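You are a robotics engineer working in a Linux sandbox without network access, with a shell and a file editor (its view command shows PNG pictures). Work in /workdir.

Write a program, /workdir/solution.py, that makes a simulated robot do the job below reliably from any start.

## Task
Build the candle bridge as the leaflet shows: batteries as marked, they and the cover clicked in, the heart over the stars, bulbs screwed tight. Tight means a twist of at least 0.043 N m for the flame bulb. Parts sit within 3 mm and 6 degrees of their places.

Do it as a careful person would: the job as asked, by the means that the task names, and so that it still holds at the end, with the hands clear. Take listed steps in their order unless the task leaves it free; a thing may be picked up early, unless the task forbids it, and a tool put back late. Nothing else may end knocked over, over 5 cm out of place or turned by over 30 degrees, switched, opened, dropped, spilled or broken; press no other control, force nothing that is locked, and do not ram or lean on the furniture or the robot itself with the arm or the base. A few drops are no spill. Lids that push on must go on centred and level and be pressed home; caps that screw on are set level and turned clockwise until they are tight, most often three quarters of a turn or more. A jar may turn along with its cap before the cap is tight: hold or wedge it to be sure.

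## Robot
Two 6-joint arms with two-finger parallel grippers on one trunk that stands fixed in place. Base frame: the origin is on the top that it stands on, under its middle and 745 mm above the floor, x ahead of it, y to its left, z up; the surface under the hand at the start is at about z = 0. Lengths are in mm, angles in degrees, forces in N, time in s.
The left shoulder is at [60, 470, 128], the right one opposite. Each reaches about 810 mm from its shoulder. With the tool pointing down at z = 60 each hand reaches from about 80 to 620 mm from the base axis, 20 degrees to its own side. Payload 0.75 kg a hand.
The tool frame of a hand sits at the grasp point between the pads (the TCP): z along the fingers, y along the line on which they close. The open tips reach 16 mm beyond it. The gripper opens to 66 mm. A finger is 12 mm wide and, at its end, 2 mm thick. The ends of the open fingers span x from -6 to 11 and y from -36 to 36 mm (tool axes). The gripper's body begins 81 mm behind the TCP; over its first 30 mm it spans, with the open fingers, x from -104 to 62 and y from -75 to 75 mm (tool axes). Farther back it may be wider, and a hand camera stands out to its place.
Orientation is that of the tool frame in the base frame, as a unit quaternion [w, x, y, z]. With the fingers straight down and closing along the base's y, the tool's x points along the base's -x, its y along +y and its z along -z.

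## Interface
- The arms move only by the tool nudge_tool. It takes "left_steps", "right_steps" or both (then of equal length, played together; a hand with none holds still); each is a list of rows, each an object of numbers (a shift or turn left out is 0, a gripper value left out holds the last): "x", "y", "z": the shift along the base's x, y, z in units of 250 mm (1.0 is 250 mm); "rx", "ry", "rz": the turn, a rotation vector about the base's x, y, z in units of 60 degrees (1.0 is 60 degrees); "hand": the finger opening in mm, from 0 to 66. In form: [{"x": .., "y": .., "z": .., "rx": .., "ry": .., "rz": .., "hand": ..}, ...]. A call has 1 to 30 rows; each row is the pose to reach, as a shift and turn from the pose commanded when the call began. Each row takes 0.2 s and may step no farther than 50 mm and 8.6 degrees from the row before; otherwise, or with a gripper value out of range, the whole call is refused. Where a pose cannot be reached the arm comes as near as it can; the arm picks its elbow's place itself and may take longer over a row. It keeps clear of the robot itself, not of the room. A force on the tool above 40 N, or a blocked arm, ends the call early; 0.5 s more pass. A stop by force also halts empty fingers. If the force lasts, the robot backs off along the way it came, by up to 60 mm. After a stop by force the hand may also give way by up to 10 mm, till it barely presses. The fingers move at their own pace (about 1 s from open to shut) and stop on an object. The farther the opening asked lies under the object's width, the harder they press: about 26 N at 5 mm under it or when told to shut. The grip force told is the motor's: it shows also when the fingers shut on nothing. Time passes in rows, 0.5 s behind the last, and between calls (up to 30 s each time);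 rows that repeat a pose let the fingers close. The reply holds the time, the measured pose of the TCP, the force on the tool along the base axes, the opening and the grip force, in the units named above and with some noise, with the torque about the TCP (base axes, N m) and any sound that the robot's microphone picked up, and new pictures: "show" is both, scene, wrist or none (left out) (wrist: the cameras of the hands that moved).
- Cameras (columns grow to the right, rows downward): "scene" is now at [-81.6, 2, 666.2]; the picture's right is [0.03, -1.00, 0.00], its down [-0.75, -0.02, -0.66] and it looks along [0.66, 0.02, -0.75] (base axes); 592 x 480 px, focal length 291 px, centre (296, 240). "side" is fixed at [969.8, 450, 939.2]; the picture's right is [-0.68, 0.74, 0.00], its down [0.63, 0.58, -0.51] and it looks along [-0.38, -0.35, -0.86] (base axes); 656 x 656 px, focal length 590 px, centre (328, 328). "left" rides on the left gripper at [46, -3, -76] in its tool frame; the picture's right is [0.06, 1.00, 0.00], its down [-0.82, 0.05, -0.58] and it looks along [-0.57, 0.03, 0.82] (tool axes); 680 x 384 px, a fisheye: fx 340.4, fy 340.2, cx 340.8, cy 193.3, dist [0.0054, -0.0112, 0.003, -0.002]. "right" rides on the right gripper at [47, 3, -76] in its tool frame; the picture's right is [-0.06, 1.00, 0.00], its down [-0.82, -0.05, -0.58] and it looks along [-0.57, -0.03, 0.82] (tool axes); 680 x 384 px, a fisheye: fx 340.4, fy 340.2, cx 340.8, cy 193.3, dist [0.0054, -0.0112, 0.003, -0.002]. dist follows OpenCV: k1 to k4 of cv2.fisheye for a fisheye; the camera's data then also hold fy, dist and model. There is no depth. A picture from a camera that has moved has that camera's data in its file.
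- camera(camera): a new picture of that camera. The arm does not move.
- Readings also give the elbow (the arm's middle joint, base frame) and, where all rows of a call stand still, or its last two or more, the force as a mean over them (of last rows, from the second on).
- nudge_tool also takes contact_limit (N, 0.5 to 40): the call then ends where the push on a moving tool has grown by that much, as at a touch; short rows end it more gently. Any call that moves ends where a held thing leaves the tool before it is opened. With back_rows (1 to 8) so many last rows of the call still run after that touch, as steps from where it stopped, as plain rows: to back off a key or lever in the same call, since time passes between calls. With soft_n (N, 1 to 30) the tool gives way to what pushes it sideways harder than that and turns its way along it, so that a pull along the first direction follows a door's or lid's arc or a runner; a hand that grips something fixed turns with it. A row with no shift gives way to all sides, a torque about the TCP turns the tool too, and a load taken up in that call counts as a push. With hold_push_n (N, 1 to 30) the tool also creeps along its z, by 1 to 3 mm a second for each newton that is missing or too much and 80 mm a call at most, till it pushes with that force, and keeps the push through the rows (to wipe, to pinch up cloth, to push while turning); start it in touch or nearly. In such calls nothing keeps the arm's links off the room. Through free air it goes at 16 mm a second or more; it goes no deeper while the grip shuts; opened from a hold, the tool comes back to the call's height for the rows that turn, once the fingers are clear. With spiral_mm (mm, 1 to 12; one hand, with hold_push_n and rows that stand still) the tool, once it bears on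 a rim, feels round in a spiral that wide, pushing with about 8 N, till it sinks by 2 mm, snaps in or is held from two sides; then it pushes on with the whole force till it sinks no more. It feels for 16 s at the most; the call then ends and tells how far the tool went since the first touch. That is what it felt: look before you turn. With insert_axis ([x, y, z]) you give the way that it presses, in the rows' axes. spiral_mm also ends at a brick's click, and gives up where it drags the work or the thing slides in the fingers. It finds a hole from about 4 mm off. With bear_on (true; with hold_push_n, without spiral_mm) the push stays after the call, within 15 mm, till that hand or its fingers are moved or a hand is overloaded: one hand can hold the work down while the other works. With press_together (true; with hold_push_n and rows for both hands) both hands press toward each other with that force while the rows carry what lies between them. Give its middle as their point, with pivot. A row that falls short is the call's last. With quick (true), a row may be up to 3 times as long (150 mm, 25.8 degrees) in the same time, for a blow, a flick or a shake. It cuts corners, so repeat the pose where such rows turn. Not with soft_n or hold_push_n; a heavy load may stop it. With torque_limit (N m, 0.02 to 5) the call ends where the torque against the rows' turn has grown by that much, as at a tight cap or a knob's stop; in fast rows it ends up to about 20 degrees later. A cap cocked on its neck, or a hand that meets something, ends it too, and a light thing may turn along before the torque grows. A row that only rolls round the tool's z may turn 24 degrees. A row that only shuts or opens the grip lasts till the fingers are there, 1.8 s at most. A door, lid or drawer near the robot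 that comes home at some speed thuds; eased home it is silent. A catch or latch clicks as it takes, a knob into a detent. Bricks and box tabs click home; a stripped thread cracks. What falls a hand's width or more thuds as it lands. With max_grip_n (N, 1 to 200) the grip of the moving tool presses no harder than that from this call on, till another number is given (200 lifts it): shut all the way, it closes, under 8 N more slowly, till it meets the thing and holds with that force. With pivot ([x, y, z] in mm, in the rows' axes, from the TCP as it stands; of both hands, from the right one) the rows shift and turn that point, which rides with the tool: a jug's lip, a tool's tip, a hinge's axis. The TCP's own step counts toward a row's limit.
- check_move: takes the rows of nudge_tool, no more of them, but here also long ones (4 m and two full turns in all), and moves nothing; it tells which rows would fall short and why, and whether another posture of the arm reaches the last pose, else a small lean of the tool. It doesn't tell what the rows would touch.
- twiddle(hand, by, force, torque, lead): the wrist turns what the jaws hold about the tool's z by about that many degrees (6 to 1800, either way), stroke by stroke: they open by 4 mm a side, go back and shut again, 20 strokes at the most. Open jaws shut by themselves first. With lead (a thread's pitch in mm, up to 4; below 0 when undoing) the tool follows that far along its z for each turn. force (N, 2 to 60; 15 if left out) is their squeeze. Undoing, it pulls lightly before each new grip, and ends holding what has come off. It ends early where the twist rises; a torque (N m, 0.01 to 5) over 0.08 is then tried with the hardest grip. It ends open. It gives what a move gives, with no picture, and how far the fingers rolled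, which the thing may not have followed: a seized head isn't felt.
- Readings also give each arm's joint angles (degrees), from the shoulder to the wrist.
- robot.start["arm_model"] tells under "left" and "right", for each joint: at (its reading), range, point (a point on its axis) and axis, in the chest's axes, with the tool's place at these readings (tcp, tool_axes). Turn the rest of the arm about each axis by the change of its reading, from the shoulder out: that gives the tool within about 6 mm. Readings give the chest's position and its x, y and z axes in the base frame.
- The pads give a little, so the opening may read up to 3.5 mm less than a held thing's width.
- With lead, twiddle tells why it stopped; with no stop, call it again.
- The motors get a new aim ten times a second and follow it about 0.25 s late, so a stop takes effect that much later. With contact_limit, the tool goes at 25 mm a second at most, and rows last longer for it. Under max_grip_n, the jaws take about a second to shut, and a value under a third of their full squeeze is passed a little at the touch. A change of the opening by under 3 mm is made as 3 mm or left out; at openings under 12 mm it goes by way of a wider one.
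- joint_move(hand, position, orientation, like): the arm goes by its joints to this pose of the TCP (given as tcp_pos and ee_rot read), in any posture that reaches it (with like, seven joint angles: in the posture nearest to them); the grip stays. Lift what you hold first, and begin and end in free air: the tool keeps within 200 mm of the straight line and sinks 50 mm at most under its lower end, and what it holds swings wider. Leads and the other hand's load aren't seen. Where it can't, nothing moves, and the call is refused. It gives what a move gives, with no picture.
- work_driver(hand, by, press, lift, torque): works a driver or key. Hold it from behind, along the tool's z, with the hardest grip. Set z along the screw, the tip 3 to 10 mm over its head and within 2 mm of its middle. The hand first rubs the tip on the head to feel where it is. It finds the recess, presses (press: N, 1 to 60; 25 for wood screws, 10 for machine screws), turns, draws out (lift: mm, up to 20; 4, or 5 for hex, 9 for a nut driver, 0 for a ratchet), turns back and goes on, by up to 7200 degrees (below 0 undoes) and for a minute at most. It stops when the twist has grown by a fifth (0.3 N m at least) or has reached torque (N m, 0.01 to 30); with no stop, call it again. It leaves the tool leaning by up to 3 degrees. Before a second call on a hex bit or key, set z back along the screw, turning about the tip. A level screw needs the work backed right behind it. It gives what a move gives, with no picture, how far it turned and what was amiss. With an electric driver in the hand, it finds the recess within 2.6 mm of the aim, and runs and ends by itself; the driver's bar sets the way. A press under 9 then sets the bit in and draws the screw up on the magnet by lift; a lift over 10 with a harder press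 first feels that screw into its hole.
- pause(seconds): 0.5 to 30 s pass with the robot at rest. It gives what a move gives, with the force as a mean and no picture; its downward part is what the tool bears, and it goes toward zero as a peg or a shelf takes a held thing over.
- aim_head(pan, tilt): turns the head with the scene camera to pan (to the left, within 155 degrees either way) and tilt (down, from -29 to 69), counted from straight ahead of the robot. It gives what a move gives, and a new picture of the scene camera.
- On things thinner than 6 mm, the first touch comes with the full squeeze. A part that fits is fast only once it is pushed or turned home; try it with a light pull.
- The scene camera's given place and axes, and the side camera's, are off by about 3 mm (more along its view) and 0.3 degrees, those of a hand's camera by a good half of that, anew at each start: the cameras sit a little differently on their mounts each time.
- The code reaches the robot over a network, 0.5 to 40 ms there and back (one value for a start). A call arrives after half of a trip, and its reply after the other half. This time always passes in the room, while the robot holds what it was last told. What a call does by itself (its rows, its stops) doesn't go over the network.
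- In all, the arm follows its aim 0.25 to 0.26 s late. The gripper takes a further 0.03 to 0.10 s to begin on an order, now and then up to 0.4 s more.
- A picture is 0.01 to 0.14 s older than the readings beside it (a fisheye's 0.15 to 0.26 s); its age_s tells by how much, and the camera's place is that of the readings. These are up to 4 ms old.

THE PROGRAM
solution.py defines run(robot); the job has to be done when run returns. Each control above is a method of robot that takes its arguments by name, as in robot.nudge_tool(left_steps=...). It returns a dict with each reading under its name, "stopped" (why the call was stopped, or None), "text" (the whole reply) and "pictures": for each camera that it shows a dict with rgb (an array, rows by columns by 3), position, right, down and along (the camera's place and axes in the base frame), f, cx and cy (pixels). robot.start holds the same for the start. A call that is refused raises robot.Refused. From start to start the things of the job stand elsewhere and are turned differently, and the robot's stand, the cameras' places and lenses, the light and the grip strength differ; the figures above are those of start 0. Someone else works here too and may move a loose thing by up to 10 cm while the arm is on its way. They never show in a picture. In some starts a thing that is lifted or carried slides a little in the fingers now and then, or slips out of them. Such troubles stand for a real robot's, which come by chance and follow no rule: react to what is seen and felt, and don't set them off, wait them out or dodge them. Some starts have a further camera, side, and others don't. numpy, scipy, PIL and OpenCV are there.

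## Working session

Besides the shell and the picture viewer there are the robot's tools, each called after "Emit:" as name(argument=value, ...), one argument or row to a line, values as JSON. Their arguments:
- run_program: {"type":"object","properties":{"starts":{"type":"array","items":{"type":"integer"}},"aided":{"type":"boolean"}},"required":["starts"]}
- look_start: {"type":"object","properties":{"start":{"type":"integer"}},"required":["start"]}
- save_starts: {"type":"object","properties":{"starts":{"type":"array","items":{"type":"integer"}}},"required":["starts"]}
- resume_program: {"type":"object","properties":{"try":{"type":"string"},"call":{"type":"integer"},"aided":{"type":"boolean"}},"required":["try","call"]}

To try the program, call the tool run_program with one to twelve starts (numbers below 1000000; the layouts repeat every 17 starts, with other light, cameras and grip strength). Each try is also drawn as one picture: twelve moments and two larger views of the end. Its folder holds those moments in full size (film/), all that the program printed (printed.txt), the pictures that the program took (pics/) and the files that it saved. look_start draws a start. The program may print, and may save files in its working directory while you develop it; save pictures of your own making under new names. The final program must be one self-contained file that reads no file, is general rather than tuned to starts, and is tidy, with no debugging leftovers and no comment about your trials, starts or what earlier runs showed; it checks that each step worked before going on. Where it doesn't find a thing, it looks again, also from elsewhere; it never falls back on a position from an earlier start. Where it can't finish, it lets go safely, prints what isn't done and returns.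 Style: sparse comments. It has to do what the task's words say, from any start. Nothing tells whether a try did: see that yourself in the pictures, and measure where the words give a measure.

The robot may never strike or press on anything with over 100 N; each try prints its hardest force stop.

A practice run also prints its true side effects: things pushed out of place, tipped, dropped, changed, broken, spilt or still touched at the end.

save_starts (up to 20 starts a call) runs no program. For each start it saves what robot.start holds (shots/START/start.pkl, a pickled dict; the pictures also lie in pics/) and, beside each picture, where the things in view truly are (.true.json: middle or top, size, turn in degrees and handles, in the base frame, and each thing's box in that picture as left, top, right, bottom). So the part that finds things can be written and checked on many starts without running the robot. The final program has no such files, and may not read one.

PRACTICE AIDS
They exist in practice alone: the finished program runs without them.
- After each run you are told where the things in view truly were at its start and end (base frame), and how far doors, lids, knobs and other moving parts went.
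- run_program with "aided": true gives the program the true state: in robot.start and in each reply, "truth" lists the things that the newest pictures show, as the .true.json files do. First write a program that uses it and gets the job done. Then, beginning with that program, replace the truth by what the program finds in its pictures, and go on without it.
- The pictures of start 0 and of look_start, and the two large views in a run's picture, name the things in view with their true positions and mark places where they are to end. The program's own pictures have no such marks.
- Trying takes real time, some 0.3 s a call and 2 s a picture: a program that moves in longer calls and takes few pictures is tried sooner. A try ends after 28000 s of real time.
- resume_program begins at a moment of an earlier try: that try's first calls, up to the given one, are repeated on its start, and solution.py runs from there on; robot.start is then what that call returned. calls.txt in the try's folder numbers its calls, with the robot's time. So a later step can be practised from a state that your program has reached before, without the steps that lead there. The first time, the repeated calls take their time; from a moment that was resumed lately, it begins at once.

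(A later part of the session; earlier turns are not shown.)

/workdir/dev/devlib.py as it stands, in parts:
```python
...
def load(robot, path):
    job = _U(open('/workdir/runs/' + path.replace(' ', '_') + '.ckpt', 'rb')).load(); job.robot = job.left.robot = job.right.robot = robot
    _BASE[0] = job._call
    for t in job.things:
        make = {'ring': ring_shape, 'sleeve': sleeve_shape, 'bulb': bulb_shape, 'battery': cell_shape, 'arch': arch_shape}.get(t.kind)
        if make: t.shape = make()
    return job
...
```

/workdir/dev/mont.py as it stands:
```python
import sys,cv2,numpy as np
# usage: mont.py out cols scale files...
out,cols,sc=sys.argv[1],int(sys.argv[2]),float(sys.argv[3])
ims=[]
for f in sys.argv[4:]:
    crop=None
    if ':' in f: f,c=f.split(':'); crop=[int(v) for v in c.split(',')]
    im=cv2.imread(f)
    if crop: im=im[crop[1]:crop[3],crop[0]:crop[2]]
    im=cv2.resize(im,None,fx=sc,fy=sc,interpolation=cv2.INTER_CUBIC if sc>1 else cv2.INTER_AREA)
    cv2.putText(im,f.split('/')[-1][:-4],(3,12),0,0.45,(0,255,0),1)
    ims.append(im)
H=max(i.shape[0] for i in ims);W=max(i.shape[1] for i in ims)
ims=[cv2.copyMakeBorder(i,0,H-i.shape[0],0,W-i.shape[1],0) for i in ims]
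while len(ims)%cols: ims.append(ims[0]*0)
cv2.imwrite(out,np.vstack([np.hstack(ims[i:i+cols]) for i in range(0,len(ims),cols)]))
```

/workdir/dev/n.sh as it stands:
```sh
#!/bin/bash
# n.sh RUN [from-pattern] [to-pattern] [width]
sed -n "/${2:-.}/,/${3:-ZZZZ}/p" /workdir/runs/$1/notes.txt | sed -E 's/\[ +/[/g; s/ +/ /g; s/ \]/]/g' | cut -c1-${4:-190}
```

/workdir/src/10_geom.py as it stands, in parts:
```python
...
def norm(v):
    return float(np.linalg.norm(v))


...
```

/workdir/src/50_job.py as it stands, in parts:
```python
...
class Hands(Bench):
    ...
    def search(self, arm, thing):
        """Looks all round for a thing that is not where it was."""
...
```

View /workdir/tmp/a.png

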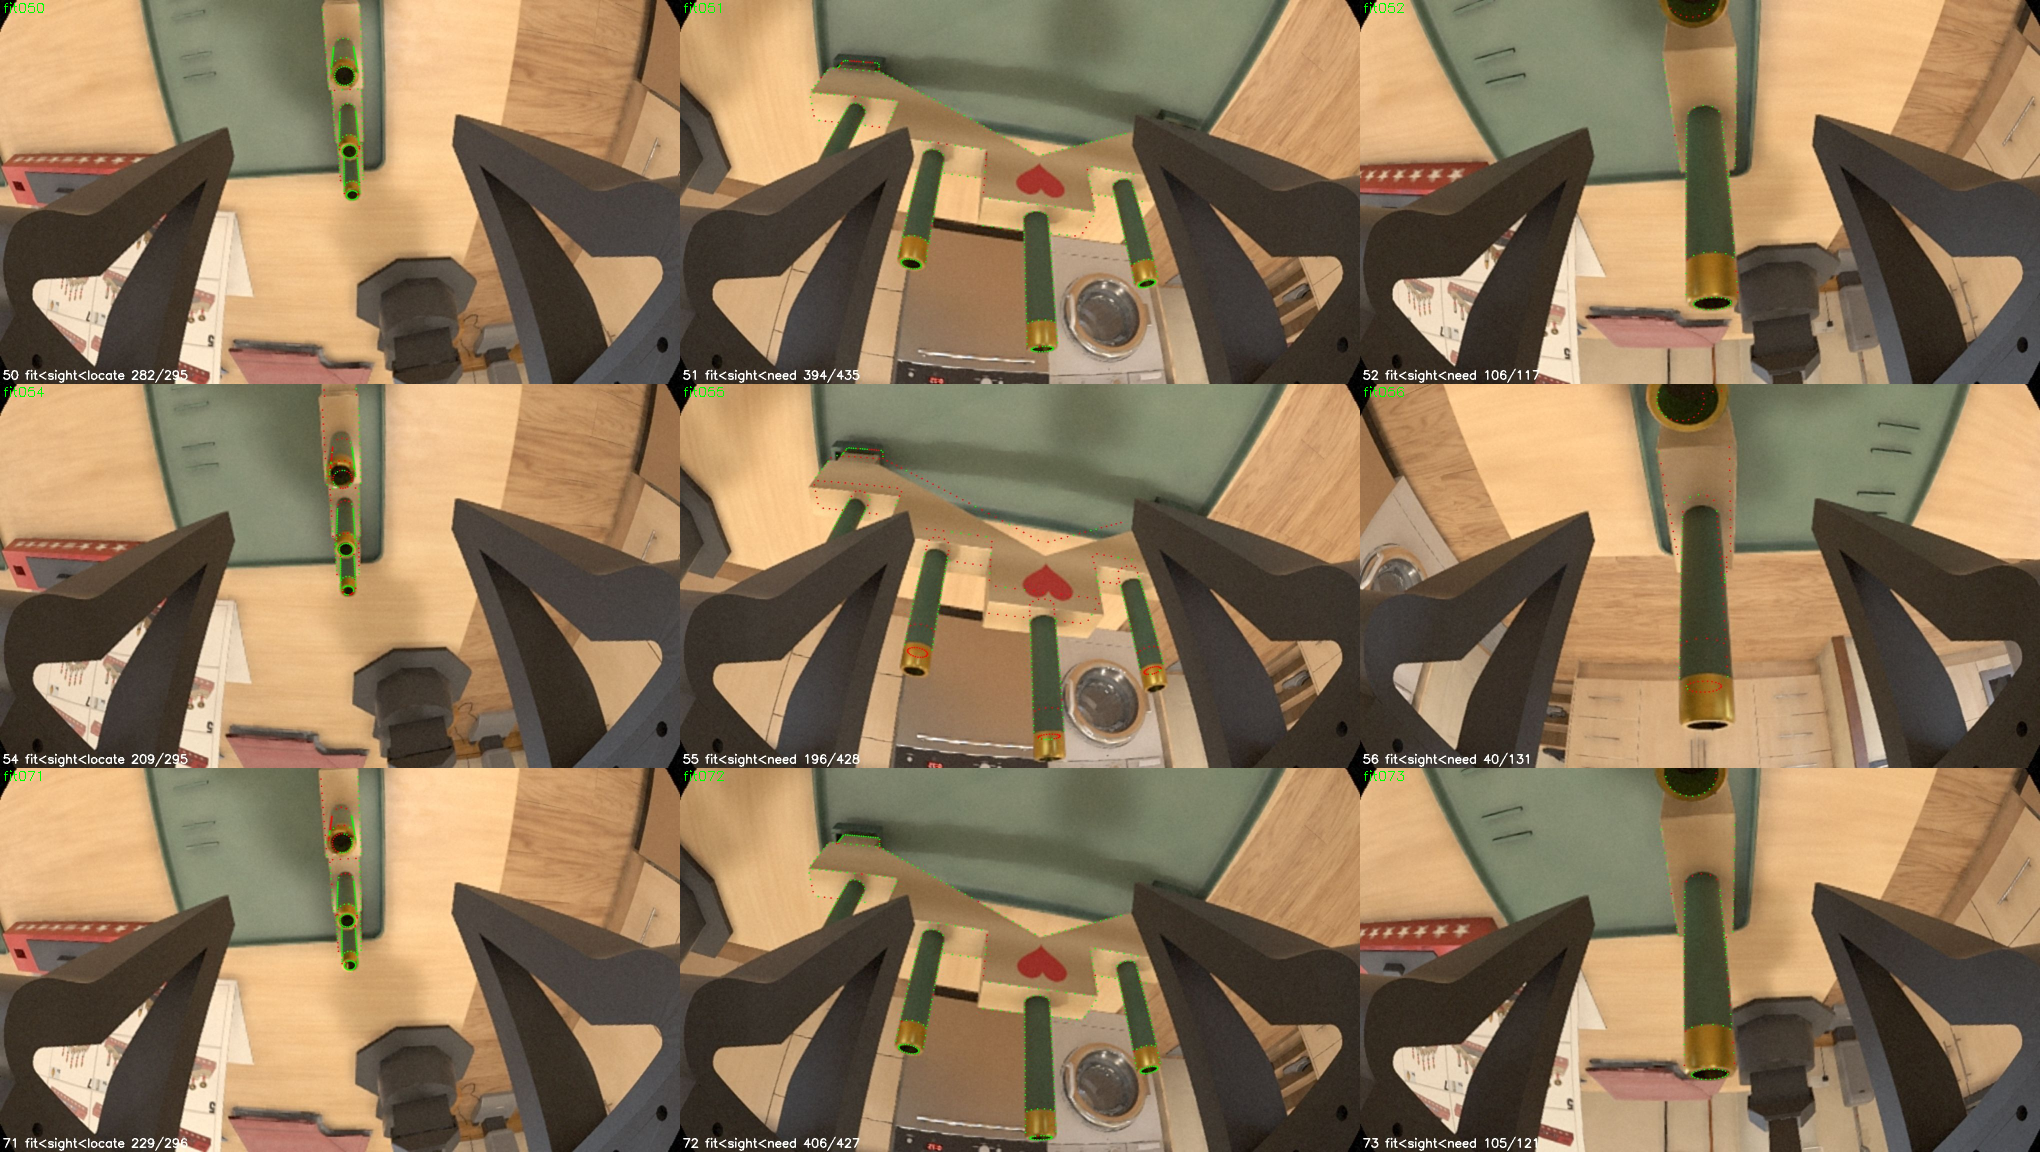

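```bash
cd /workdir && grep -H "slipped\|left the tool" runs/0*/notes.txt | cut -c1-150; dev/n.sh 031_start47 "STEP battery 1" "CHECKPOINT battery 1" 170 | head -60
```

```text
runs/022_start10/notes.txt:STOP stopped in row 4 (left hand): the held thing left the tool; the commanded pose is now the measured one
runs/031_start39/notes.txt:86 STOPPED stopped in row 5 (right hand): the held thing left the tool; the commanded pose is now the measured one [-5.0, -
runs/031_start39/notes.txt:87 TROUBLE send<follow<glide<go the battery slipped out
runs/031_start39/notes.txt:229 STOPPED stopped in row 4 (right hand): the held thing left the tool; the commanded pose is now the measured one [8.9, 2
runs/031_start39/notes.txt:230 TROUBLE send<follow<travel<bring the arch slipped out
runs/031_start47/notes.txt:55 STOPPED stopped in row 7 (right hand): the held thing left the tool; the commanded pose is now the measured one [-6.9, -
runs/031_start47/notes.txt:56 TROUBLE send<follow<travel<fit_cell the battery slipped out
STEP battery 1
39 choose overlook<locate [90.6 0. 0.]
40 travel<overlook<locate miss [-1.8 0.3 -1.3] r [471.1 -165.6 115.7] F [-1.4 -1. 2.1] tq 0.03 open 66.0 
41 fit 13 fit<sight<locate 68/68 sc 0.24 moved [-1.1 -1.1 0. 0. 0. 0.6] cam [2.7 -0.2 -2.9 0.2 -0.8 -1.1]
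41 CONTRAST fit_cell<drive 0.65
41 choose posture<fit_cell {'spin': 0, 'tilt': 0}
42 travel<grasp<fit_cell miss [0.1 -0.1 0.2] r [471.9 -167.1 63.7] F [1.4 0.3 3.7] tq 0.03 open 66.0 
43 fit 14 fit<sight<need 68/68 sc 0.37 moved [0.1 -0. -0. 0. 0. 0.1] cam [-0.8 0.3 1.1 -0.3 -0.2 -0.1]
44 fingers 42 r [470.3 -167.2 61.8] F [-5.6 -4.4 0.5] tq 0.01 open 42.0 
45 settle True [-0.2 0.5 1. 0.1 -0.1 0.] r [471.7 -166.4 64.5] F [-5.7 -3.7 -3.5] tq 0.01 open 42.0 
46 glide<go<grasp miss [0.2 -0.4 0.3] r [472.1 -167.4 32.7] F [1.3 1.3 3.9] tq -0.04 open 42.0 
52 settle False [0.8 -0.2 -0.7 0.1 -0.1 0.1] r [472.7 -167.2 27.8] F [4.7 3.4 -1.6] tq 0.00 open 42.0 
53 fingers 0 r [471.7 -166.5 27.7] F [4.6 3. -0.2] tq 0.04 open 24.7 
54 glide<go<fit_cell miss [0.1 -0.2 -0.7] r [471.9 -166.6 62.] F [1.2 1.4 -7.1] tq 0.01 open 24.7 held [472. -169.6 51.2] 
55 STOPPED stopped in row 7 (right hand): the held thing left the tool; the commanded pose is now the measured one [-6.9, -13.1, -3.3]
56 TROUBLE send<follow<travel<fit_cell the battery slipped out
58 fingers 30.7 r [333.2 -7. 109.6] F [2.2 3.4 -0.8] tq -0.01 open 31.0 
59 choose overlook<locate [90.5 0. 0.]
60 travel<overlook<locate miss [-0.2 0.5 1.] r [333.1 -6.9 114.] F [-5.2 -9.4 -1.5] tq -0.01 open 31.0 
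61 fingers 66.0 r [333.2 -6.9 112.1] F [4. 6.4 1.6] tq -0.00 open 66.0 
62 fit 15 fit<sight<locate 27/56 sc 0.46 moved [-7. -3.3 -0. -0. -0. 0.5] cam [0.4 0.2 0.1 0.2 -0.3 -0.1]
62 choose overlook<search [59.3 8. 0.]
63 travel<overlook<search miss [-0. -0.4 -1.6] r [324.8 -24.5 204.5] F [8.7 14.7 3.4] tq 0.00 open 66.0 
64 fit 16 recognise<search<locate 40/40 sc 0.23 moved [-3.3 2. -0. -0. -0. 9.9] cam [-0.3 0.1 0.2 -0. -0.3 -0.2]
64 fit 17 recognise<search<locate 27/28 sc 0.09 moved [-3.4 -9.4 -0. -0. -0. 10.5] cam [-0.2 0.7 -0.2 0.2 -0.3 -0.]
64 fit 18 recognise<search<locate 22/48 sc 0.41 moved [3.8 -2.2 -0. -0. 0. -9.1] cam [-0.1 0.1 0. 0. 0.1 0.1]
64 fit 19 recognise<search<locate 18/26 sc 0.32 moved [-7.5 -2.3 -0. 0. -0. -9.] cam [0.3 0.2 -0.1 0.1 -0.3 0.]
64 fit 20 recognise<search<locate 25/56 sc 0.36 moved [-0.7 -2.2 -0. -0. -0. 9.8] cam [-0.1 0.2 -0. 0.1 -0.1 -0.1]
64 fit 21 recognise<search<locate 16/45 sc 0.44 moved [-0.1 -13. -0. 0. 0. 10.4] cam [-0.3 0.8 -0.1 0.4 -0.2 -0.1]
64 fit 22 recognise<search<locate 19/41 sc 0.42 moved [-1.4 -7.6 -0. 0. -0. 9.1] cam [-0.2 0.5 -0.1 0.3 -0.2 -0.1]
64 fit 23 recognise<search<locate 23/43 sc 0.37 moved [11.4 -2.6 0. -0. -0. 10.7] cam [-0.1 -0.1 0.1 0. 0.5 0.2]
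64 fit 24 recognise<search<locate 14/53 sc 0.53 moved [-11.2 -19.6 -0. -0. 0. -0.3] cam [-0.2 1.4 -0.4 0.7 -0.8 -0.3]
64 fit 25 recognise<search<locate 10/32 sc 0.54 moved [-19.1 14.8 0. 0. -0. 5.6] cam [0.2 -0.3 -0.2 -0.4 -0.8 -0.5]
64 choose overlook<locate [90.5 0. 0.]
65 travel<overlook<locate miss [0.1 -0.2 0.] r [374. -49.7 113.] F [-0.1 0.1 3.7] tq -0.01 open 66.0 
66 fit 26 fit<sight<need 62/68 sc 0.46 moved [-0.9 0.3 -0. -0. -0. 0.1] cam [-0.1 -0.2 2.3 -0. -0.1 -0.]
66 CONTRAST fit_cell<drive 0.35
66 choose posture<fit_cell {'spin': 0, 'tilt': 0}
67 travel<grasp<fit_cell miss [-1. 0.3 0.6] r [372.1 -48.8 60.] F [1.1 0.9 3.7] tq -0.01 open 66.0 
68 fit 27 fit<sight<need 62/68 sc 0.37 moved [-0.1 0.6 -0. 0. 0. -0.] cam [-0.3 -0.3 1.6 -0.2 -0.2 0.]
69 fingers 42 r [368.9 -48.8 60.5] F [-3.7 -4.6 3.8] tq 0.00 open 42.2 
76 settle True [-0.4 0.6 1.4 0.1 -0. 0.2] r [372.6 -47.9 60.7] F [-8.8 -8.8 2.2] tq -0.08 open 42.0 
77 glide<go<grasp miss [18.6 -0.6 32.2] r [391.6 -49.1 60.5] F [5.7 1.7 28.] tq 0.06 open 41.0 
83 settle False [22. -0.9 34.2 3.4 -3.3 -1.3] r [394.9 -49.5 58.5] F [4.6 -4.3 31.6] tq 0.10 open 40.3 
84 fingers 0 r [379.5 -49.4 43.9] F [1.9 -3.7 25.5] tq 0.02 open 0.0 
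84 TROUBLE grasp<fit_cell<drive<<module> missed the battery
86 fingers 30.7 r [375.4 -51.4 24.6] F [0.3 -4.1 16.6] tq -0.04 open 30.5 
88 glide<withdraw<recover miss [0.7 0.7 -0.9] r [376.4 -51.6 47.3] F [1.3 1.8 -6.4] tq 0.01 open 31.0 
89 glide<withdraw<recover miss [0.6 0.5 -1.] r [377. -51.1 70.3] F [1.3 1.5 -6.2] tq -0.01 open 31.0 
90 glide<withdraw<recover miss [0.6 0.9 0.3] r [377.6 -50.2 94.6] F [3.9 5. -4.2] tq 0.01 open 31.0 
90 choose overlook<locate [90.5 0. 0.]
91 travel<overlook<locate miss [-0.2 -0.1 -1.3] r [372.7 -48.7 111.5] F [1.6 2. -5.9] tq -0.02 open 31.0 
92 fingers 66.0 r [372.9 -48.2 113.] F [2. 2.5 -5.1] tq 0.01 open 66.0 
93 fit 28 fit<sight<locate 66/68 sc 0.40 moved [3. 0.1 -0. 0. 0. 0.4] cam [-0.4 0.2 0.5 -0.2 -0. -0.]
93 CONTRAST fit_cell<drive 0.34
93 choose posture<fit_cell {'spin': 0, 'tilt': 0}
94 travel<grasp<fit_cell miss [-0.1 -0.1 1.1] r [375.9 -48.6 60.4] F [0.8 1.7 4.2] tq -0.03 open 66.0 
95 fit 29 fit<sight<need 66/68 sc 0.44 moved [-0.1 0.7 -0. 0. 0. -0.3] cam [0. -0. 0.3 -0.2 -0. 0.1]
96 fingers 42 r [374.8 -48.4 59.5] F [1.3 2.3 4.1] tq 0.00 open 42.0 
97 settle True [0.8 -0.3 0.4 -0.1 -0.1 0.] r [376.7 -48. 59.7] F [-9.2 -11.4 -0.9] tq 0.03 open 42.0 
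```

```bash
cd /workdir && python3 - <<'E'
import re,glob,numpy as np
for d in sorted(glob.glob('runs/03[01]_*')):
    step=None; out=[]; first=True
    for l in open(d+'/notes.txt'):
        if l.startswith('STEP'): step=l[5:].strip(); n=0
        m=re.search(r'fit (\d+) (inspect|fit<watch)\S* (\d+)/(\d+) sc \S+ moved \[(.*?)\]',l)
        if m:
            v=np.array(m[5].split(),float); n+=1
            if m[2]=='inspect' and (np.linalg.norm(v[:3])>(3.5 if n==1 else 1.5) or np.linalg.norm(v[3:])>(6 if n==1 else 3)): out.append('%s#%d(%.1f,%.1f)'%(step,n,np.linalg.norm(v[:3]),np.linalg.norm(v[3:])))
    print(d[5:], ' '.join(out)[:330])
E
```

```text
030_start17 
030_start18 sleeve 3#3(2.0,1.2)
030_start19 
030_start21 
030_start22 
030_start23 sleeve 1#3(1.6,0.2) bulb 2#2(1.6,1.0)
030_start24 
030_start25 sleeve 1#2(1.7,0.6)
030_start26 ring 5#3(1.6,6.1) sleeve 1#3(2.0,0.8)
030_start28 
030_start29 
030_start31 sleeve 4#3(1.7,0.5)
031_start34 
031_start35 
031_start36 
031_start37 sleeve 1#3(1.8,0.7) sleeve 1#4(2.1,1.1)
031_start39 
031_start41 ring 4#2(1.5,5.1) ring 4#4(1.1,6.4)
031_start44 sleeve 1#3(1.6,0.5) sleeve 1#4(1.8,0.7)
031_start45 
031_start47 sleeve 1#2(1.5,0.6)
031_start48 sleeve 2#3(1.5,0.4)
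031_start49 ring 4#3(1.4,5.6)
031_start50 
```

```bash
cd /workdir && python3 dev/mont.py tmp/a.png 3 0.5 runs/031_start47/fit015.jpg runs/031_start47/fit016.jpg runs/031_start47/fit026.jpg runs/031_start47/fit027.jpg runs/031_start47/fit028.jpg runs/031_start47/fit029.jpg; dev/n.sh 031_start47 "^97 settle" "CHECKPOINT battery 1" 170 | head -30;  dev/n.sh 031_start39 "STEP battery 2" "^100 " 170 | tail -22
```

```text
97 settle True [0.8 -0.3 0.4 -0.1 -0.1 0.] r [376.7 -48. 59.7] F [-9.2 -11.4 -0.9] tq 0.03 open 42.0 
98 glide<go<grasp miss [2. -0.7 3.] r [377.9 -48.5 31.3] F [2. 1.9 5.3] tq 0.01 open 41.8 
104 settle False [3.1 -2.1 -0.2 0.1 0. -0.5] r [379. -49.9 24.1] F [4.1 1.8 -1.3] tq -0.02 open 41.5 
105 fingers 0 r [370.8 -45.5 24.5] F [1.3 1.1 -0.2] tq 0.05 open 24.7 
106 glide<go<fit_cell miss [-0.5 -1. -0.5] r [370.3 -46.4 59.] F [1.4 2. -6.9] tq -0.04 open 24.7 held [370.3 -51.3 47.3] 
107 travel<fit_cell<drive miss [-0.3 0.1 1.3] r [319.5 4.4 114.] F [-8.4 -15.6 -4.2] tq 0.04 open 24.7 held [319.5 -0.5 102.3] 
108 fit 30 inspect<fit_cell<drive 41/45 sc 0.31 moved [0. 0.9 2.4 -0.5 0. 0.7]
108 fit 31 fit<sight<need 146/150 sc 0.30 moved [-10.7 -4.2 0. -0. -0. -2.3] cam [0.9 -0.3 -2. 0.6 -0. 0.1]
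109 glide<go<fit_cell miss [-0.2 -0.4 -1.2] r [306.5 -1.5 65.3] F [9.9 18. -1.5] tq 0.00 open 24.7 held [306.4 -5.4 56.] 
110 fit 32 inspect<fit_cell<drive 36/45 sc 0.38 moved [-0. -0.3 0.4 -0.1 -0. 0.2]
110 fit 33 fit<sight<need 126/130 sc 0.29 moved [-0.5 0.6 0. -0. -0. 0.1] cam [0.3 -0.3 -0.6 0.1 0.1 -0.1]
120 settle False [-0.4 -0.1 0.9 0. 0.1 0.1] r [306. -0.4 61.] F [-0.7 -1.3 -2.5] tq -0.04 open 24.7 held [305.7 -4.6 52.1] 
121 glide<fit_cell<drive miss [0.4 -0.1 2.8] r [306.8 -0.4 38.9] F [-1.3 -2.7 6.] tq 0.00 open 24.7 held [306.6 -4.5 30.] 
122 bear 4 r [306.7 -0.5 38.7] F [1.3 2. 7.4] tq 0.02 open 24.7 held [306.5 -4.6 29.8] 
123 bear 8 r [306.3 -0.6 34.9] F [1.6 3.3 8.] tq 0.06 open 24.7 held [306.1 -4.7 26.] 
124 HEARD snap
124 bear 12 r [306.1 -0.4 30.8] F [3.9 6.8 12.] tq 0.02 open 24.7 held [305.9 -4.6 21.8] snap
126 fingers 29 r [306.2 -0.7 31.1] F [-2.7 -5.3 -1.] tq 0.01 open 28.6 
127 glide<go<fit_cell miss [0.4 0.1 -0.3] r [306.6 -0.9 75.8] F [0.9 2.1 -5.9] tq -0.01 open 28.6 
128 fit 34 fit<sight<need 247/276 sc 0.36 moved [0.1 0. -0. 0. 0. -0.1] cam [-0. 0. 0. -0. -0. 0.]
128 fit 35 fit<offset<fit_cell 49/68 sc 0.38 moved [-0.1 -0.2 0.3 0.1 0. -0.1]
128 OFFSET battery [-0.1 -0.2 0.3 0.1 0. -0.1]
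CHECKPOINT battery 1 call 128 t 192.6 cpu 15
1518 fit 294 fit<offset<review 59/63 sc 0.50 moved [-0.5 -0.1 -1.9 0.7 -0.4 0.]
1518 OFFSET bulb [-0.5 -0.1 -1.9 0.7 -0.4 0.]
1519 travel<face<review miss [0.6 0.1 -1.8] l [456. 120.4 196.1] F [16.9 -9.2 2.6] tq -0.03 open 65.8 
1520 fit 295 fit<sight<need 815/1150 sc 0.58 moved [-0.1 -0.3 0. 0. -0. -0.1] cam [0.1 0.1 -0.8 -0. 0.1 0.]
1520 fit 296 fit<offset<review 54/64 sc 0.37 moved [0.1 0.3 -0.6 0.2 0.6 0.]
1520 OFFSET bulb [0.1 0.3 -0.6 0.2 0.6 0.]
1521 travel<face<review miss [1.3 -0.5 1.5] l [428.1 152.3 198.8] F [-17.7 10.3 -5.4] tq -0.05 open 65.8 
1522 fit 297 fit<sight<need 742/1052 sc 0.56 moved [0.1 0.5 -0. -0. 0. 0.2] cam [-0.1 -0.1 0.4 0. -0.1 -0.]
1522 fit 298 fit<offset<review 34/65 sc 0.45 moved [-0.2 -0.5 -0.5 -0.3 -0.6 -0.]
1522 OFFSET bulb [-0.2 -0.5 -0.5 -0.3 -0.6 -0.]
1523 travel<face<review miss [0.8 -0.4 -2.2] l [446.7 124.8 201.9] F [21.6 -11.5 3.9] tq 0.03 open 65.8 
1524 fit 299 fit<sight<need 828/1167 sc 0.55 moved [-0.5 -0.3 0. 0. -0. -0.2] cam [0.1 0.1 -0.1 0. 0. 0.]
1524 fit 300 fit<offset<review 49/64 sc 0.41 moved [-0. -0.4 -0.7 0.2 -0.2 -0.]
1524 OFFSET bulb [-0. -0.4 -0.7 0.2 -0.2 -0.]
1525 travel<face<review miss [-0.1 0.6 -0.4] l [433.8 133.9 213.2] F [-15.7 7.8 -4.2] tq 0.03 open 65.8 
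1526 fit 301 fit<sight<need 869/1199 sc 0.57 moved [-0.3 0.3 -0. -0. -0. -0.1] cam [0. -0.1 0.1 0.2 0.1 0.]
1526 fit 302 fit<offset<review 56/64 sc 0.53 moved [-0.6 -0. -0.8 1.1 0.2 0.]
1526 OFFSET bulb [-0.6 -0. -0.8 1.1 0.2 0.]
CHECKPOINT last look call 1526 t 2655.5 cpu 193
1529 travel<park<set_back miss [-0.6 -0. 1.6] l [309.4 507.6 301.6] F [7.6 0.5 6.] tq -0.04 open 65.8 
1530 fingers 34.1 r [306.3 -507.5 300.5] F [1.5 0.1 1.4] tq -0.01 open 34.1 
DONE
```

View /workdir/tmp/a.png

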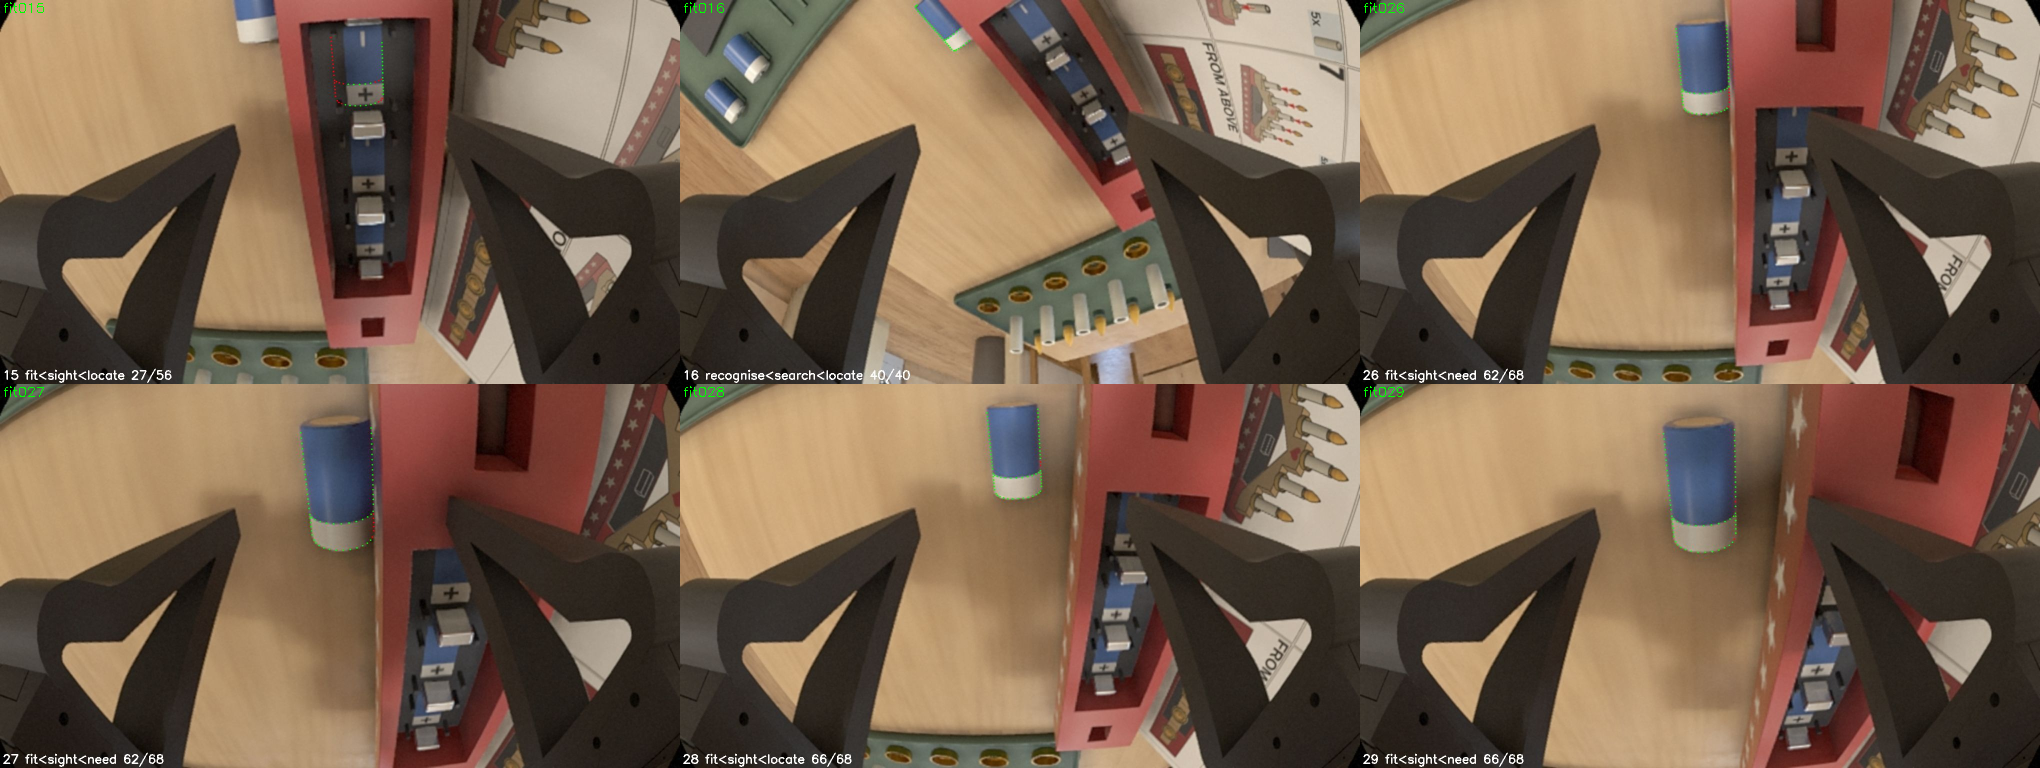

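```bash
cd /workdir && python3 - <<'E'
import re,glob,numpy as np
for d in sorted(glob.glob('runs/03[01]_*')):
    step=None; out={}
    for l in open(d+'/notes.txt'):
        if l.startswith('STEP'): step=l[5:].strip(); n=0
        m=re.search(r'fit (\d+) (inspect|fit<watch)\S* (\d+)/(\d+) sc \S+ moved \[(.*?)\]',l)
        if m and step.split()[0] in('plinth','battery','cover','arch'):
            v=np.array(m[5].split(),float); n+=1
            if m[2]=='inspect' or n%2==0: out.setdefault(step,[]).append('%.0f/%.0f'%(np.linalg.norm(v[:3]),np.linalg.norm(v[3:])))
    print(d[5:], ' | '.join(k[0]+k[-1]+' '+' '.join(v) for k,v in out.items()))
E
python3 - <<'E'
import sys; sys.path.insert(0,'/workdir/dev')
import pickle
for run,calls in (('031_start39',(85,86,228,229)),('031_start47',(54,55))):
    f=open('/workdir/runs/%s/log.pkl'%run,'rb'); n=0
    while True:
        try: name,k,r=pickle.load(f)
        except EOFError: break
        if name=='start' or name.startswith('note'): continue
        n+=1
        if n in calls and name=='nudge_tool':
            print(run,n,len(k['right_steps']),[round(s['z']*250) for s in k['right_steps']][:14]); print(r['text'][:700].replace('\n',' ; ')); print()
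        if n>max(calls): break
E
```

```text
030_start17 ph 0/1 0/0 | b1 2/1 1/0 | b2 1/0 0/0 | b3 0/0 0/0 | cr 10/2 2/1 1/0 | ah 11/1 1/0 1/0
030_start18 ph 0/1 0/0 | b1 1/2 0/1 | b2 0/1 0/0 | b3 1/0 0/0 | cr 5/1 1/0 1/0 | ah 4/1 2/0 0/0
030_start19 ph 0/0 0/0 | b1 0/0 1/1 | b2 1/0 0/1 | b3 1/1 0/0 | cr 6/1 3/0 1/0 | ah 4/0 1/0 1/0
030_start21 ph 0/1 0/0 | b1 1/1 0/0 | b2 0/0 0/0 | b3 0/0 0/0 | cr 4/1 2/1 1/0 | ah 1/1 1/0
030_start22 ph 0/0 0/0 | b1 1/0 0/0 | b2 1/0 0/0 | b3 1/0 0/0 | cr 4/2 2/0 1/0 | ah 3/1 1/0 1/1
030_start23 ph 0/1 0/0 | b1 1/1 1/1 | b2 0/1 0/1 | b3 0/0 0/0 | cr 6/0 1/0 1/0 | ah 3/0 1/0
030_start24 ph 1/1 0/0 | b1 0/0 0/1 | b2 1/0 0/0 | b3 1/1 0/0 | cr 5/1 2/0 | ah 2/1 1/0 0/0
030_start25 ph 0/1 0/0 | b1 0/0 1/0 | b2 1/0 1/1 | b3 1/1 1/1 | cr 7/1 3/0 1/0 | ah 6/1 1/0 1/0
030_start26 ph 0/1 0/0 | b1 1/0 0/1 | b2 1/0 0/0 | b3 1/1 0/0 | cr 4/1 1/0 1/0 | ah 1/1 0/0 0/0
030_start28 ph 1/0 1/1 | b1 1/1 0/0 | b2 0/1 0/0 | b3 0/0 0/0 | cr 4/1 1/0 1/0 | ah 3/1 2/0 1/0
030_start29 ph 0/1 0/0 | b1 1/0 0/0 | b2 1/1 0/0 | b3 0/1 0/0 | cr 3/0 4/0 1/0 | ah 4/0 0/0 0/0
030_start31 ph 0/0 0/0 | b1 1/1 1/1 | b2 0/1 0/0 | b3 1/1 0/0 | cr 5/2 2/0 1/0 | ah 4/0 2/0 1/1 1/0
031_start34 ph 1/0 0/0 | b1 1/1 1/1 | b2 0/1 0/0 | b3 0/0 0/0 | cr 8/2 2/1 1/0 | ah 8/0 2/0 1/1
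031_start35 ph 0/0 0/0 | b1 1/1 0/1 | b2 0/0 0/1 | b3 0/1 0/0 | cr 9/2 1/2 1/0 | ah 8/3 4/1 4/1 2/0 1/0
031_start36 ph 1/1 0/1 | b1 1/0 1/1 | b2 0/1 0/1 | b3 1/1 0/0 | cr 5/1 1/0 | ah 3/1 1/0 1/0
031_start37 ph 1/1 0/0 | b1 1/0 0/0 | b2 1/0 0/1 | b3 0/0 0/0 | cr 3/1 1/0 2/0 | ah 2/1 1/0
031_start39 ph 1/1 0/1 | b1 1/0 1/0 | b2 1/1 0/0 | b3 0/0 0/0 | cr 5/2 1/0 2/0 | ah 9/1 3/0 2/0
031_start41 ph 0/1 1/1 | b1 0/0 1/1 | b2 0/0 0/0 | b3 2/0 0/0 | cr 4/1 2/1 3/0 | ah 2/1 1/0 0/0
031_start44 ph 1/0 0/0 | b1 0/1 0/0 | b2 0/1 0/1 | b3 0/1 0/0 | cr 3/1 1/1 | ah 1/1 1/0 1/0
031_start45 ph 0/1 1/1 | b1 0/0 1/0 | b2 0/1 1/1 | b3 0/0 0/0 | cr 4/1 2/1 2/0 | ah 1/0 1/0
031_start47 ph 0/0 0/0 | b1 3/1 0/0 | b2 0/1 0/0 | b3 0/0 0/0 | cr 2/1 1/0 2/0 | ah 6/1 2/0 2/0
031_start48 ph 1/0 0/0 | b1 1/1 0/0 | b2 1/0 0/0 | b3 0/0 0/0 | cr 4/1 1/0 1/0 | ah 6/0 3/0 2/0 0/0
031_start49 ph 1/1 0/0 | b1 1/0 1/1 | b2 1/1 0/1 | b3 1/0 0/0 | cr 4/0 1/0 1/0 | ah 2/1 0/0 1/0
031_start50 ph 0/1 0/0 | b1 1/0 0/0 | b2 1/0 0/0 | b3 1/1 1/1 | cr 7/2 1/1 1/0 1/0 | ah 9/1 2/0 2/0 1/0
031_start39 85 3 [0, 0, 0]
t: 134.4 ; left_tcp_pos: [309.0, 510.5, 300.4] ; left_ee_rot: [0.009, 0.021, 1.0, 0.016] ; left_wrist_force: [0.6, 0.1, 0.2] ; left_mean force: [0.72, -0.01, -0.03] ; left_torque: [-0.02, -0.02, -0.03] ; left_opening: 65.8 ; left_gripper_force: 0.1 ; left_joint angles: [-7.9, -19.5, 0.0, 96.2, -1.8, 102.1, -10.7] ; left_elbow: [15.9, 464.0, 430.8] ; right_tcp_pos: [530.0, -180.4, 30.1] ; right_ee_rot: [-0.069, 0.743, -0.665, -0.035] ; right_wrist_force: [2.6, 1.8, -0.4] ; right_mean force: [3.53, 2.11, -0.39] ; right_torque: [0.01, 0.15, -0.01] ; right_opening: 24.7 ; right_gripper_force: 32.7 ; right_joint angles: [29.3, 41.3, 0.0, 65.6, 6.9, 67.0, -69.4] ; right_elbow: [270.9, -351.2, 314.1] ; right joints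 allow a turn about t

031_start39 86 6 [14, 26, 38, 43, 43, 43]
t: 136.2 ; left_tcp_pos: [309.0, 510.5, 300.4] ; left_ee_rot: [0.009, 0.021, 1.0, 0.016] ; left_wrist_force: [0.4, -0.8, -0.1] ; left_torque: [0.03, 0.0, -0.02] ; left_opening: 65.8 ; left_gripper_force: 0.1 ; left_joint angles: [-7.9, -19.5, 0.0, 96.2, -1.7, 102.1, -10.7] ; left_elbow: [15.9, 464.0, 430.8] ; right_tcp_pos: [529.5, -179.4, 64.5] ; right_ee_rot: [-0.071, 0.744, -0.663, -0.038] ; right_wrist_force: [-5.0, -2.5, -0.4] ; right_torque: [0.01, -0.24, -0.03] ; right_opening: 0.0 ; right_gripper_force: 25.6 ; right_joint angles: [29.3, 39.3, 0.0, 62.4, 7.0, 72.2, -69.0] ; right_elbow: [266.1, -354.0, 323.0] ; right joints allow a turn about the tool's z of: [240.0, -100.0] ; chest position: [-0.1, 0.1, 128.1] ; chest ax

031_start39 229 20 [1, 17, 43, 65, 74, 74, 73, 73, 73, 72, 72, 72, 71, 71]
t: 378.4 ; left_tcp_pos: [374.4, 242.1, 185.5] ; left_ee_rot: [0.083, 0.804, 0.583, -0.08] ; left_wrist_force: [1.1, -0.6, 0.2] ; left_torque: [0.01, -0.03, 0.0] ; left_opening: 65.8 ; left_gripper_force: 0.1 ; left_joint angles: [29.7, 2.5, 0.0, 96.2, 12.5, 76.7, -80.9] ; left_elbow: [123.2, 434.0, 425.1] ; right_tcp_pos: [502.8, -341.8, 225.7] ; right_ee_rot: [0.0, 0.992, 0.055, -0.116] ; right_wrist_force: [8.9, 2.3, 2.7] ; right_torque: [-0.21, 0.15, 0.02] ; right_opening: 12.5 ; right_gripper_force: 32.8 ; right_joint angles: [15.0, 33.5, 0.0, 42.1, 3.0, 117.4, -170.3] ; right_elbow: [268.0, -413.9, 345.0] ; right joints allow a turn about the tool's z of: [340.0, 0.0] ; chest position: [-0.1, 0.1, 128.1] ; chest axes: [[1.

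031_start47 54 6 [15, 27, 39, 45, 45, 45]
t: 94.0 ; left_tcp_pos: [304.9, 499.2, 301.5] ; left_ee_rot: [0.005, 0.018, 0.999, -0.038] ; left_wrist_force: [2.7, 0.0, 1.0] ; left_mean force: [2.8, 0.19, 1.14] ; left_torque: [0.02, 0.0, -0.03] ; left_opening: 65.8 ; left_gripper_force: 0.1 ; left_joint angles: [-10.3, -19.6, 0.0, 96.1, 4.4, 103.7, -11.4] ; left_elbow: [15.9, 462.0, 430.8] ; right_tcp_pos: [467.9, -166.4, 63.9] ; right_ee_rot: [0.005, 0.722, -0.691, -0.007] ; right_wrist_force: [1.4, 1.3, -6.8] ; right_mean force: [1.24, 1.38, -7.13] ; right_torque: [0.16, -0.27, 0.01] ; right_opening: 24.7 ; right_gripper_force: 33.0 ; right_joint angles: [36.4, 34.9, 0.0, 69.8, 0.6, 75.9, -56.4] ; right_elbow: [237.9, -339.0, 339.9] ; right joints allow a turn about the to

031_start47 55 10 [-12, -6, 2, 11, 20, 28, 34, 36, 36, 36]
t: 96.5 ; left_tcp_pos: [305.1, 499.3, 301.5] ; left_ee_rot: [0.006, 0.018, 0.999, -0.038] ; left_wrist_force: [2.7, 1.1, 3.7] ; left_torque: [-0.02, 0.29, -0.04] ; left_opening: 65.8 ; left_gripper_force: 0.1 ; left_joint angles: [-10.3, -19.6, 0.0, 96.1, 4.5, 103.6, -11.4] ; left_elbow: [15.9, 462.0, 430.8] ; right_tcp_pos: [329.1, -8.7, 111.2] ; right_ee_rot: [0.006, 0.718, -0.696, -0.005] ; right_wrist_force: [-6.9, -13.1, -3.3] ; right_torque: [0.18, -0.17, 0.01] ; right_opening: 0.0 ; right_gripper_force: 25.5 ; right_joint angles: [59.5, 39.3, 0.0, 52.9, 0.7, 88.4, -32.4] ; right_elbow: [180.2, -267.0, 321.8] ; right joints allow a turn about the tool's z of: [200.0, -140.0] ; chest position: [0.1, 0.1, 127.8] ; chest axe
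```

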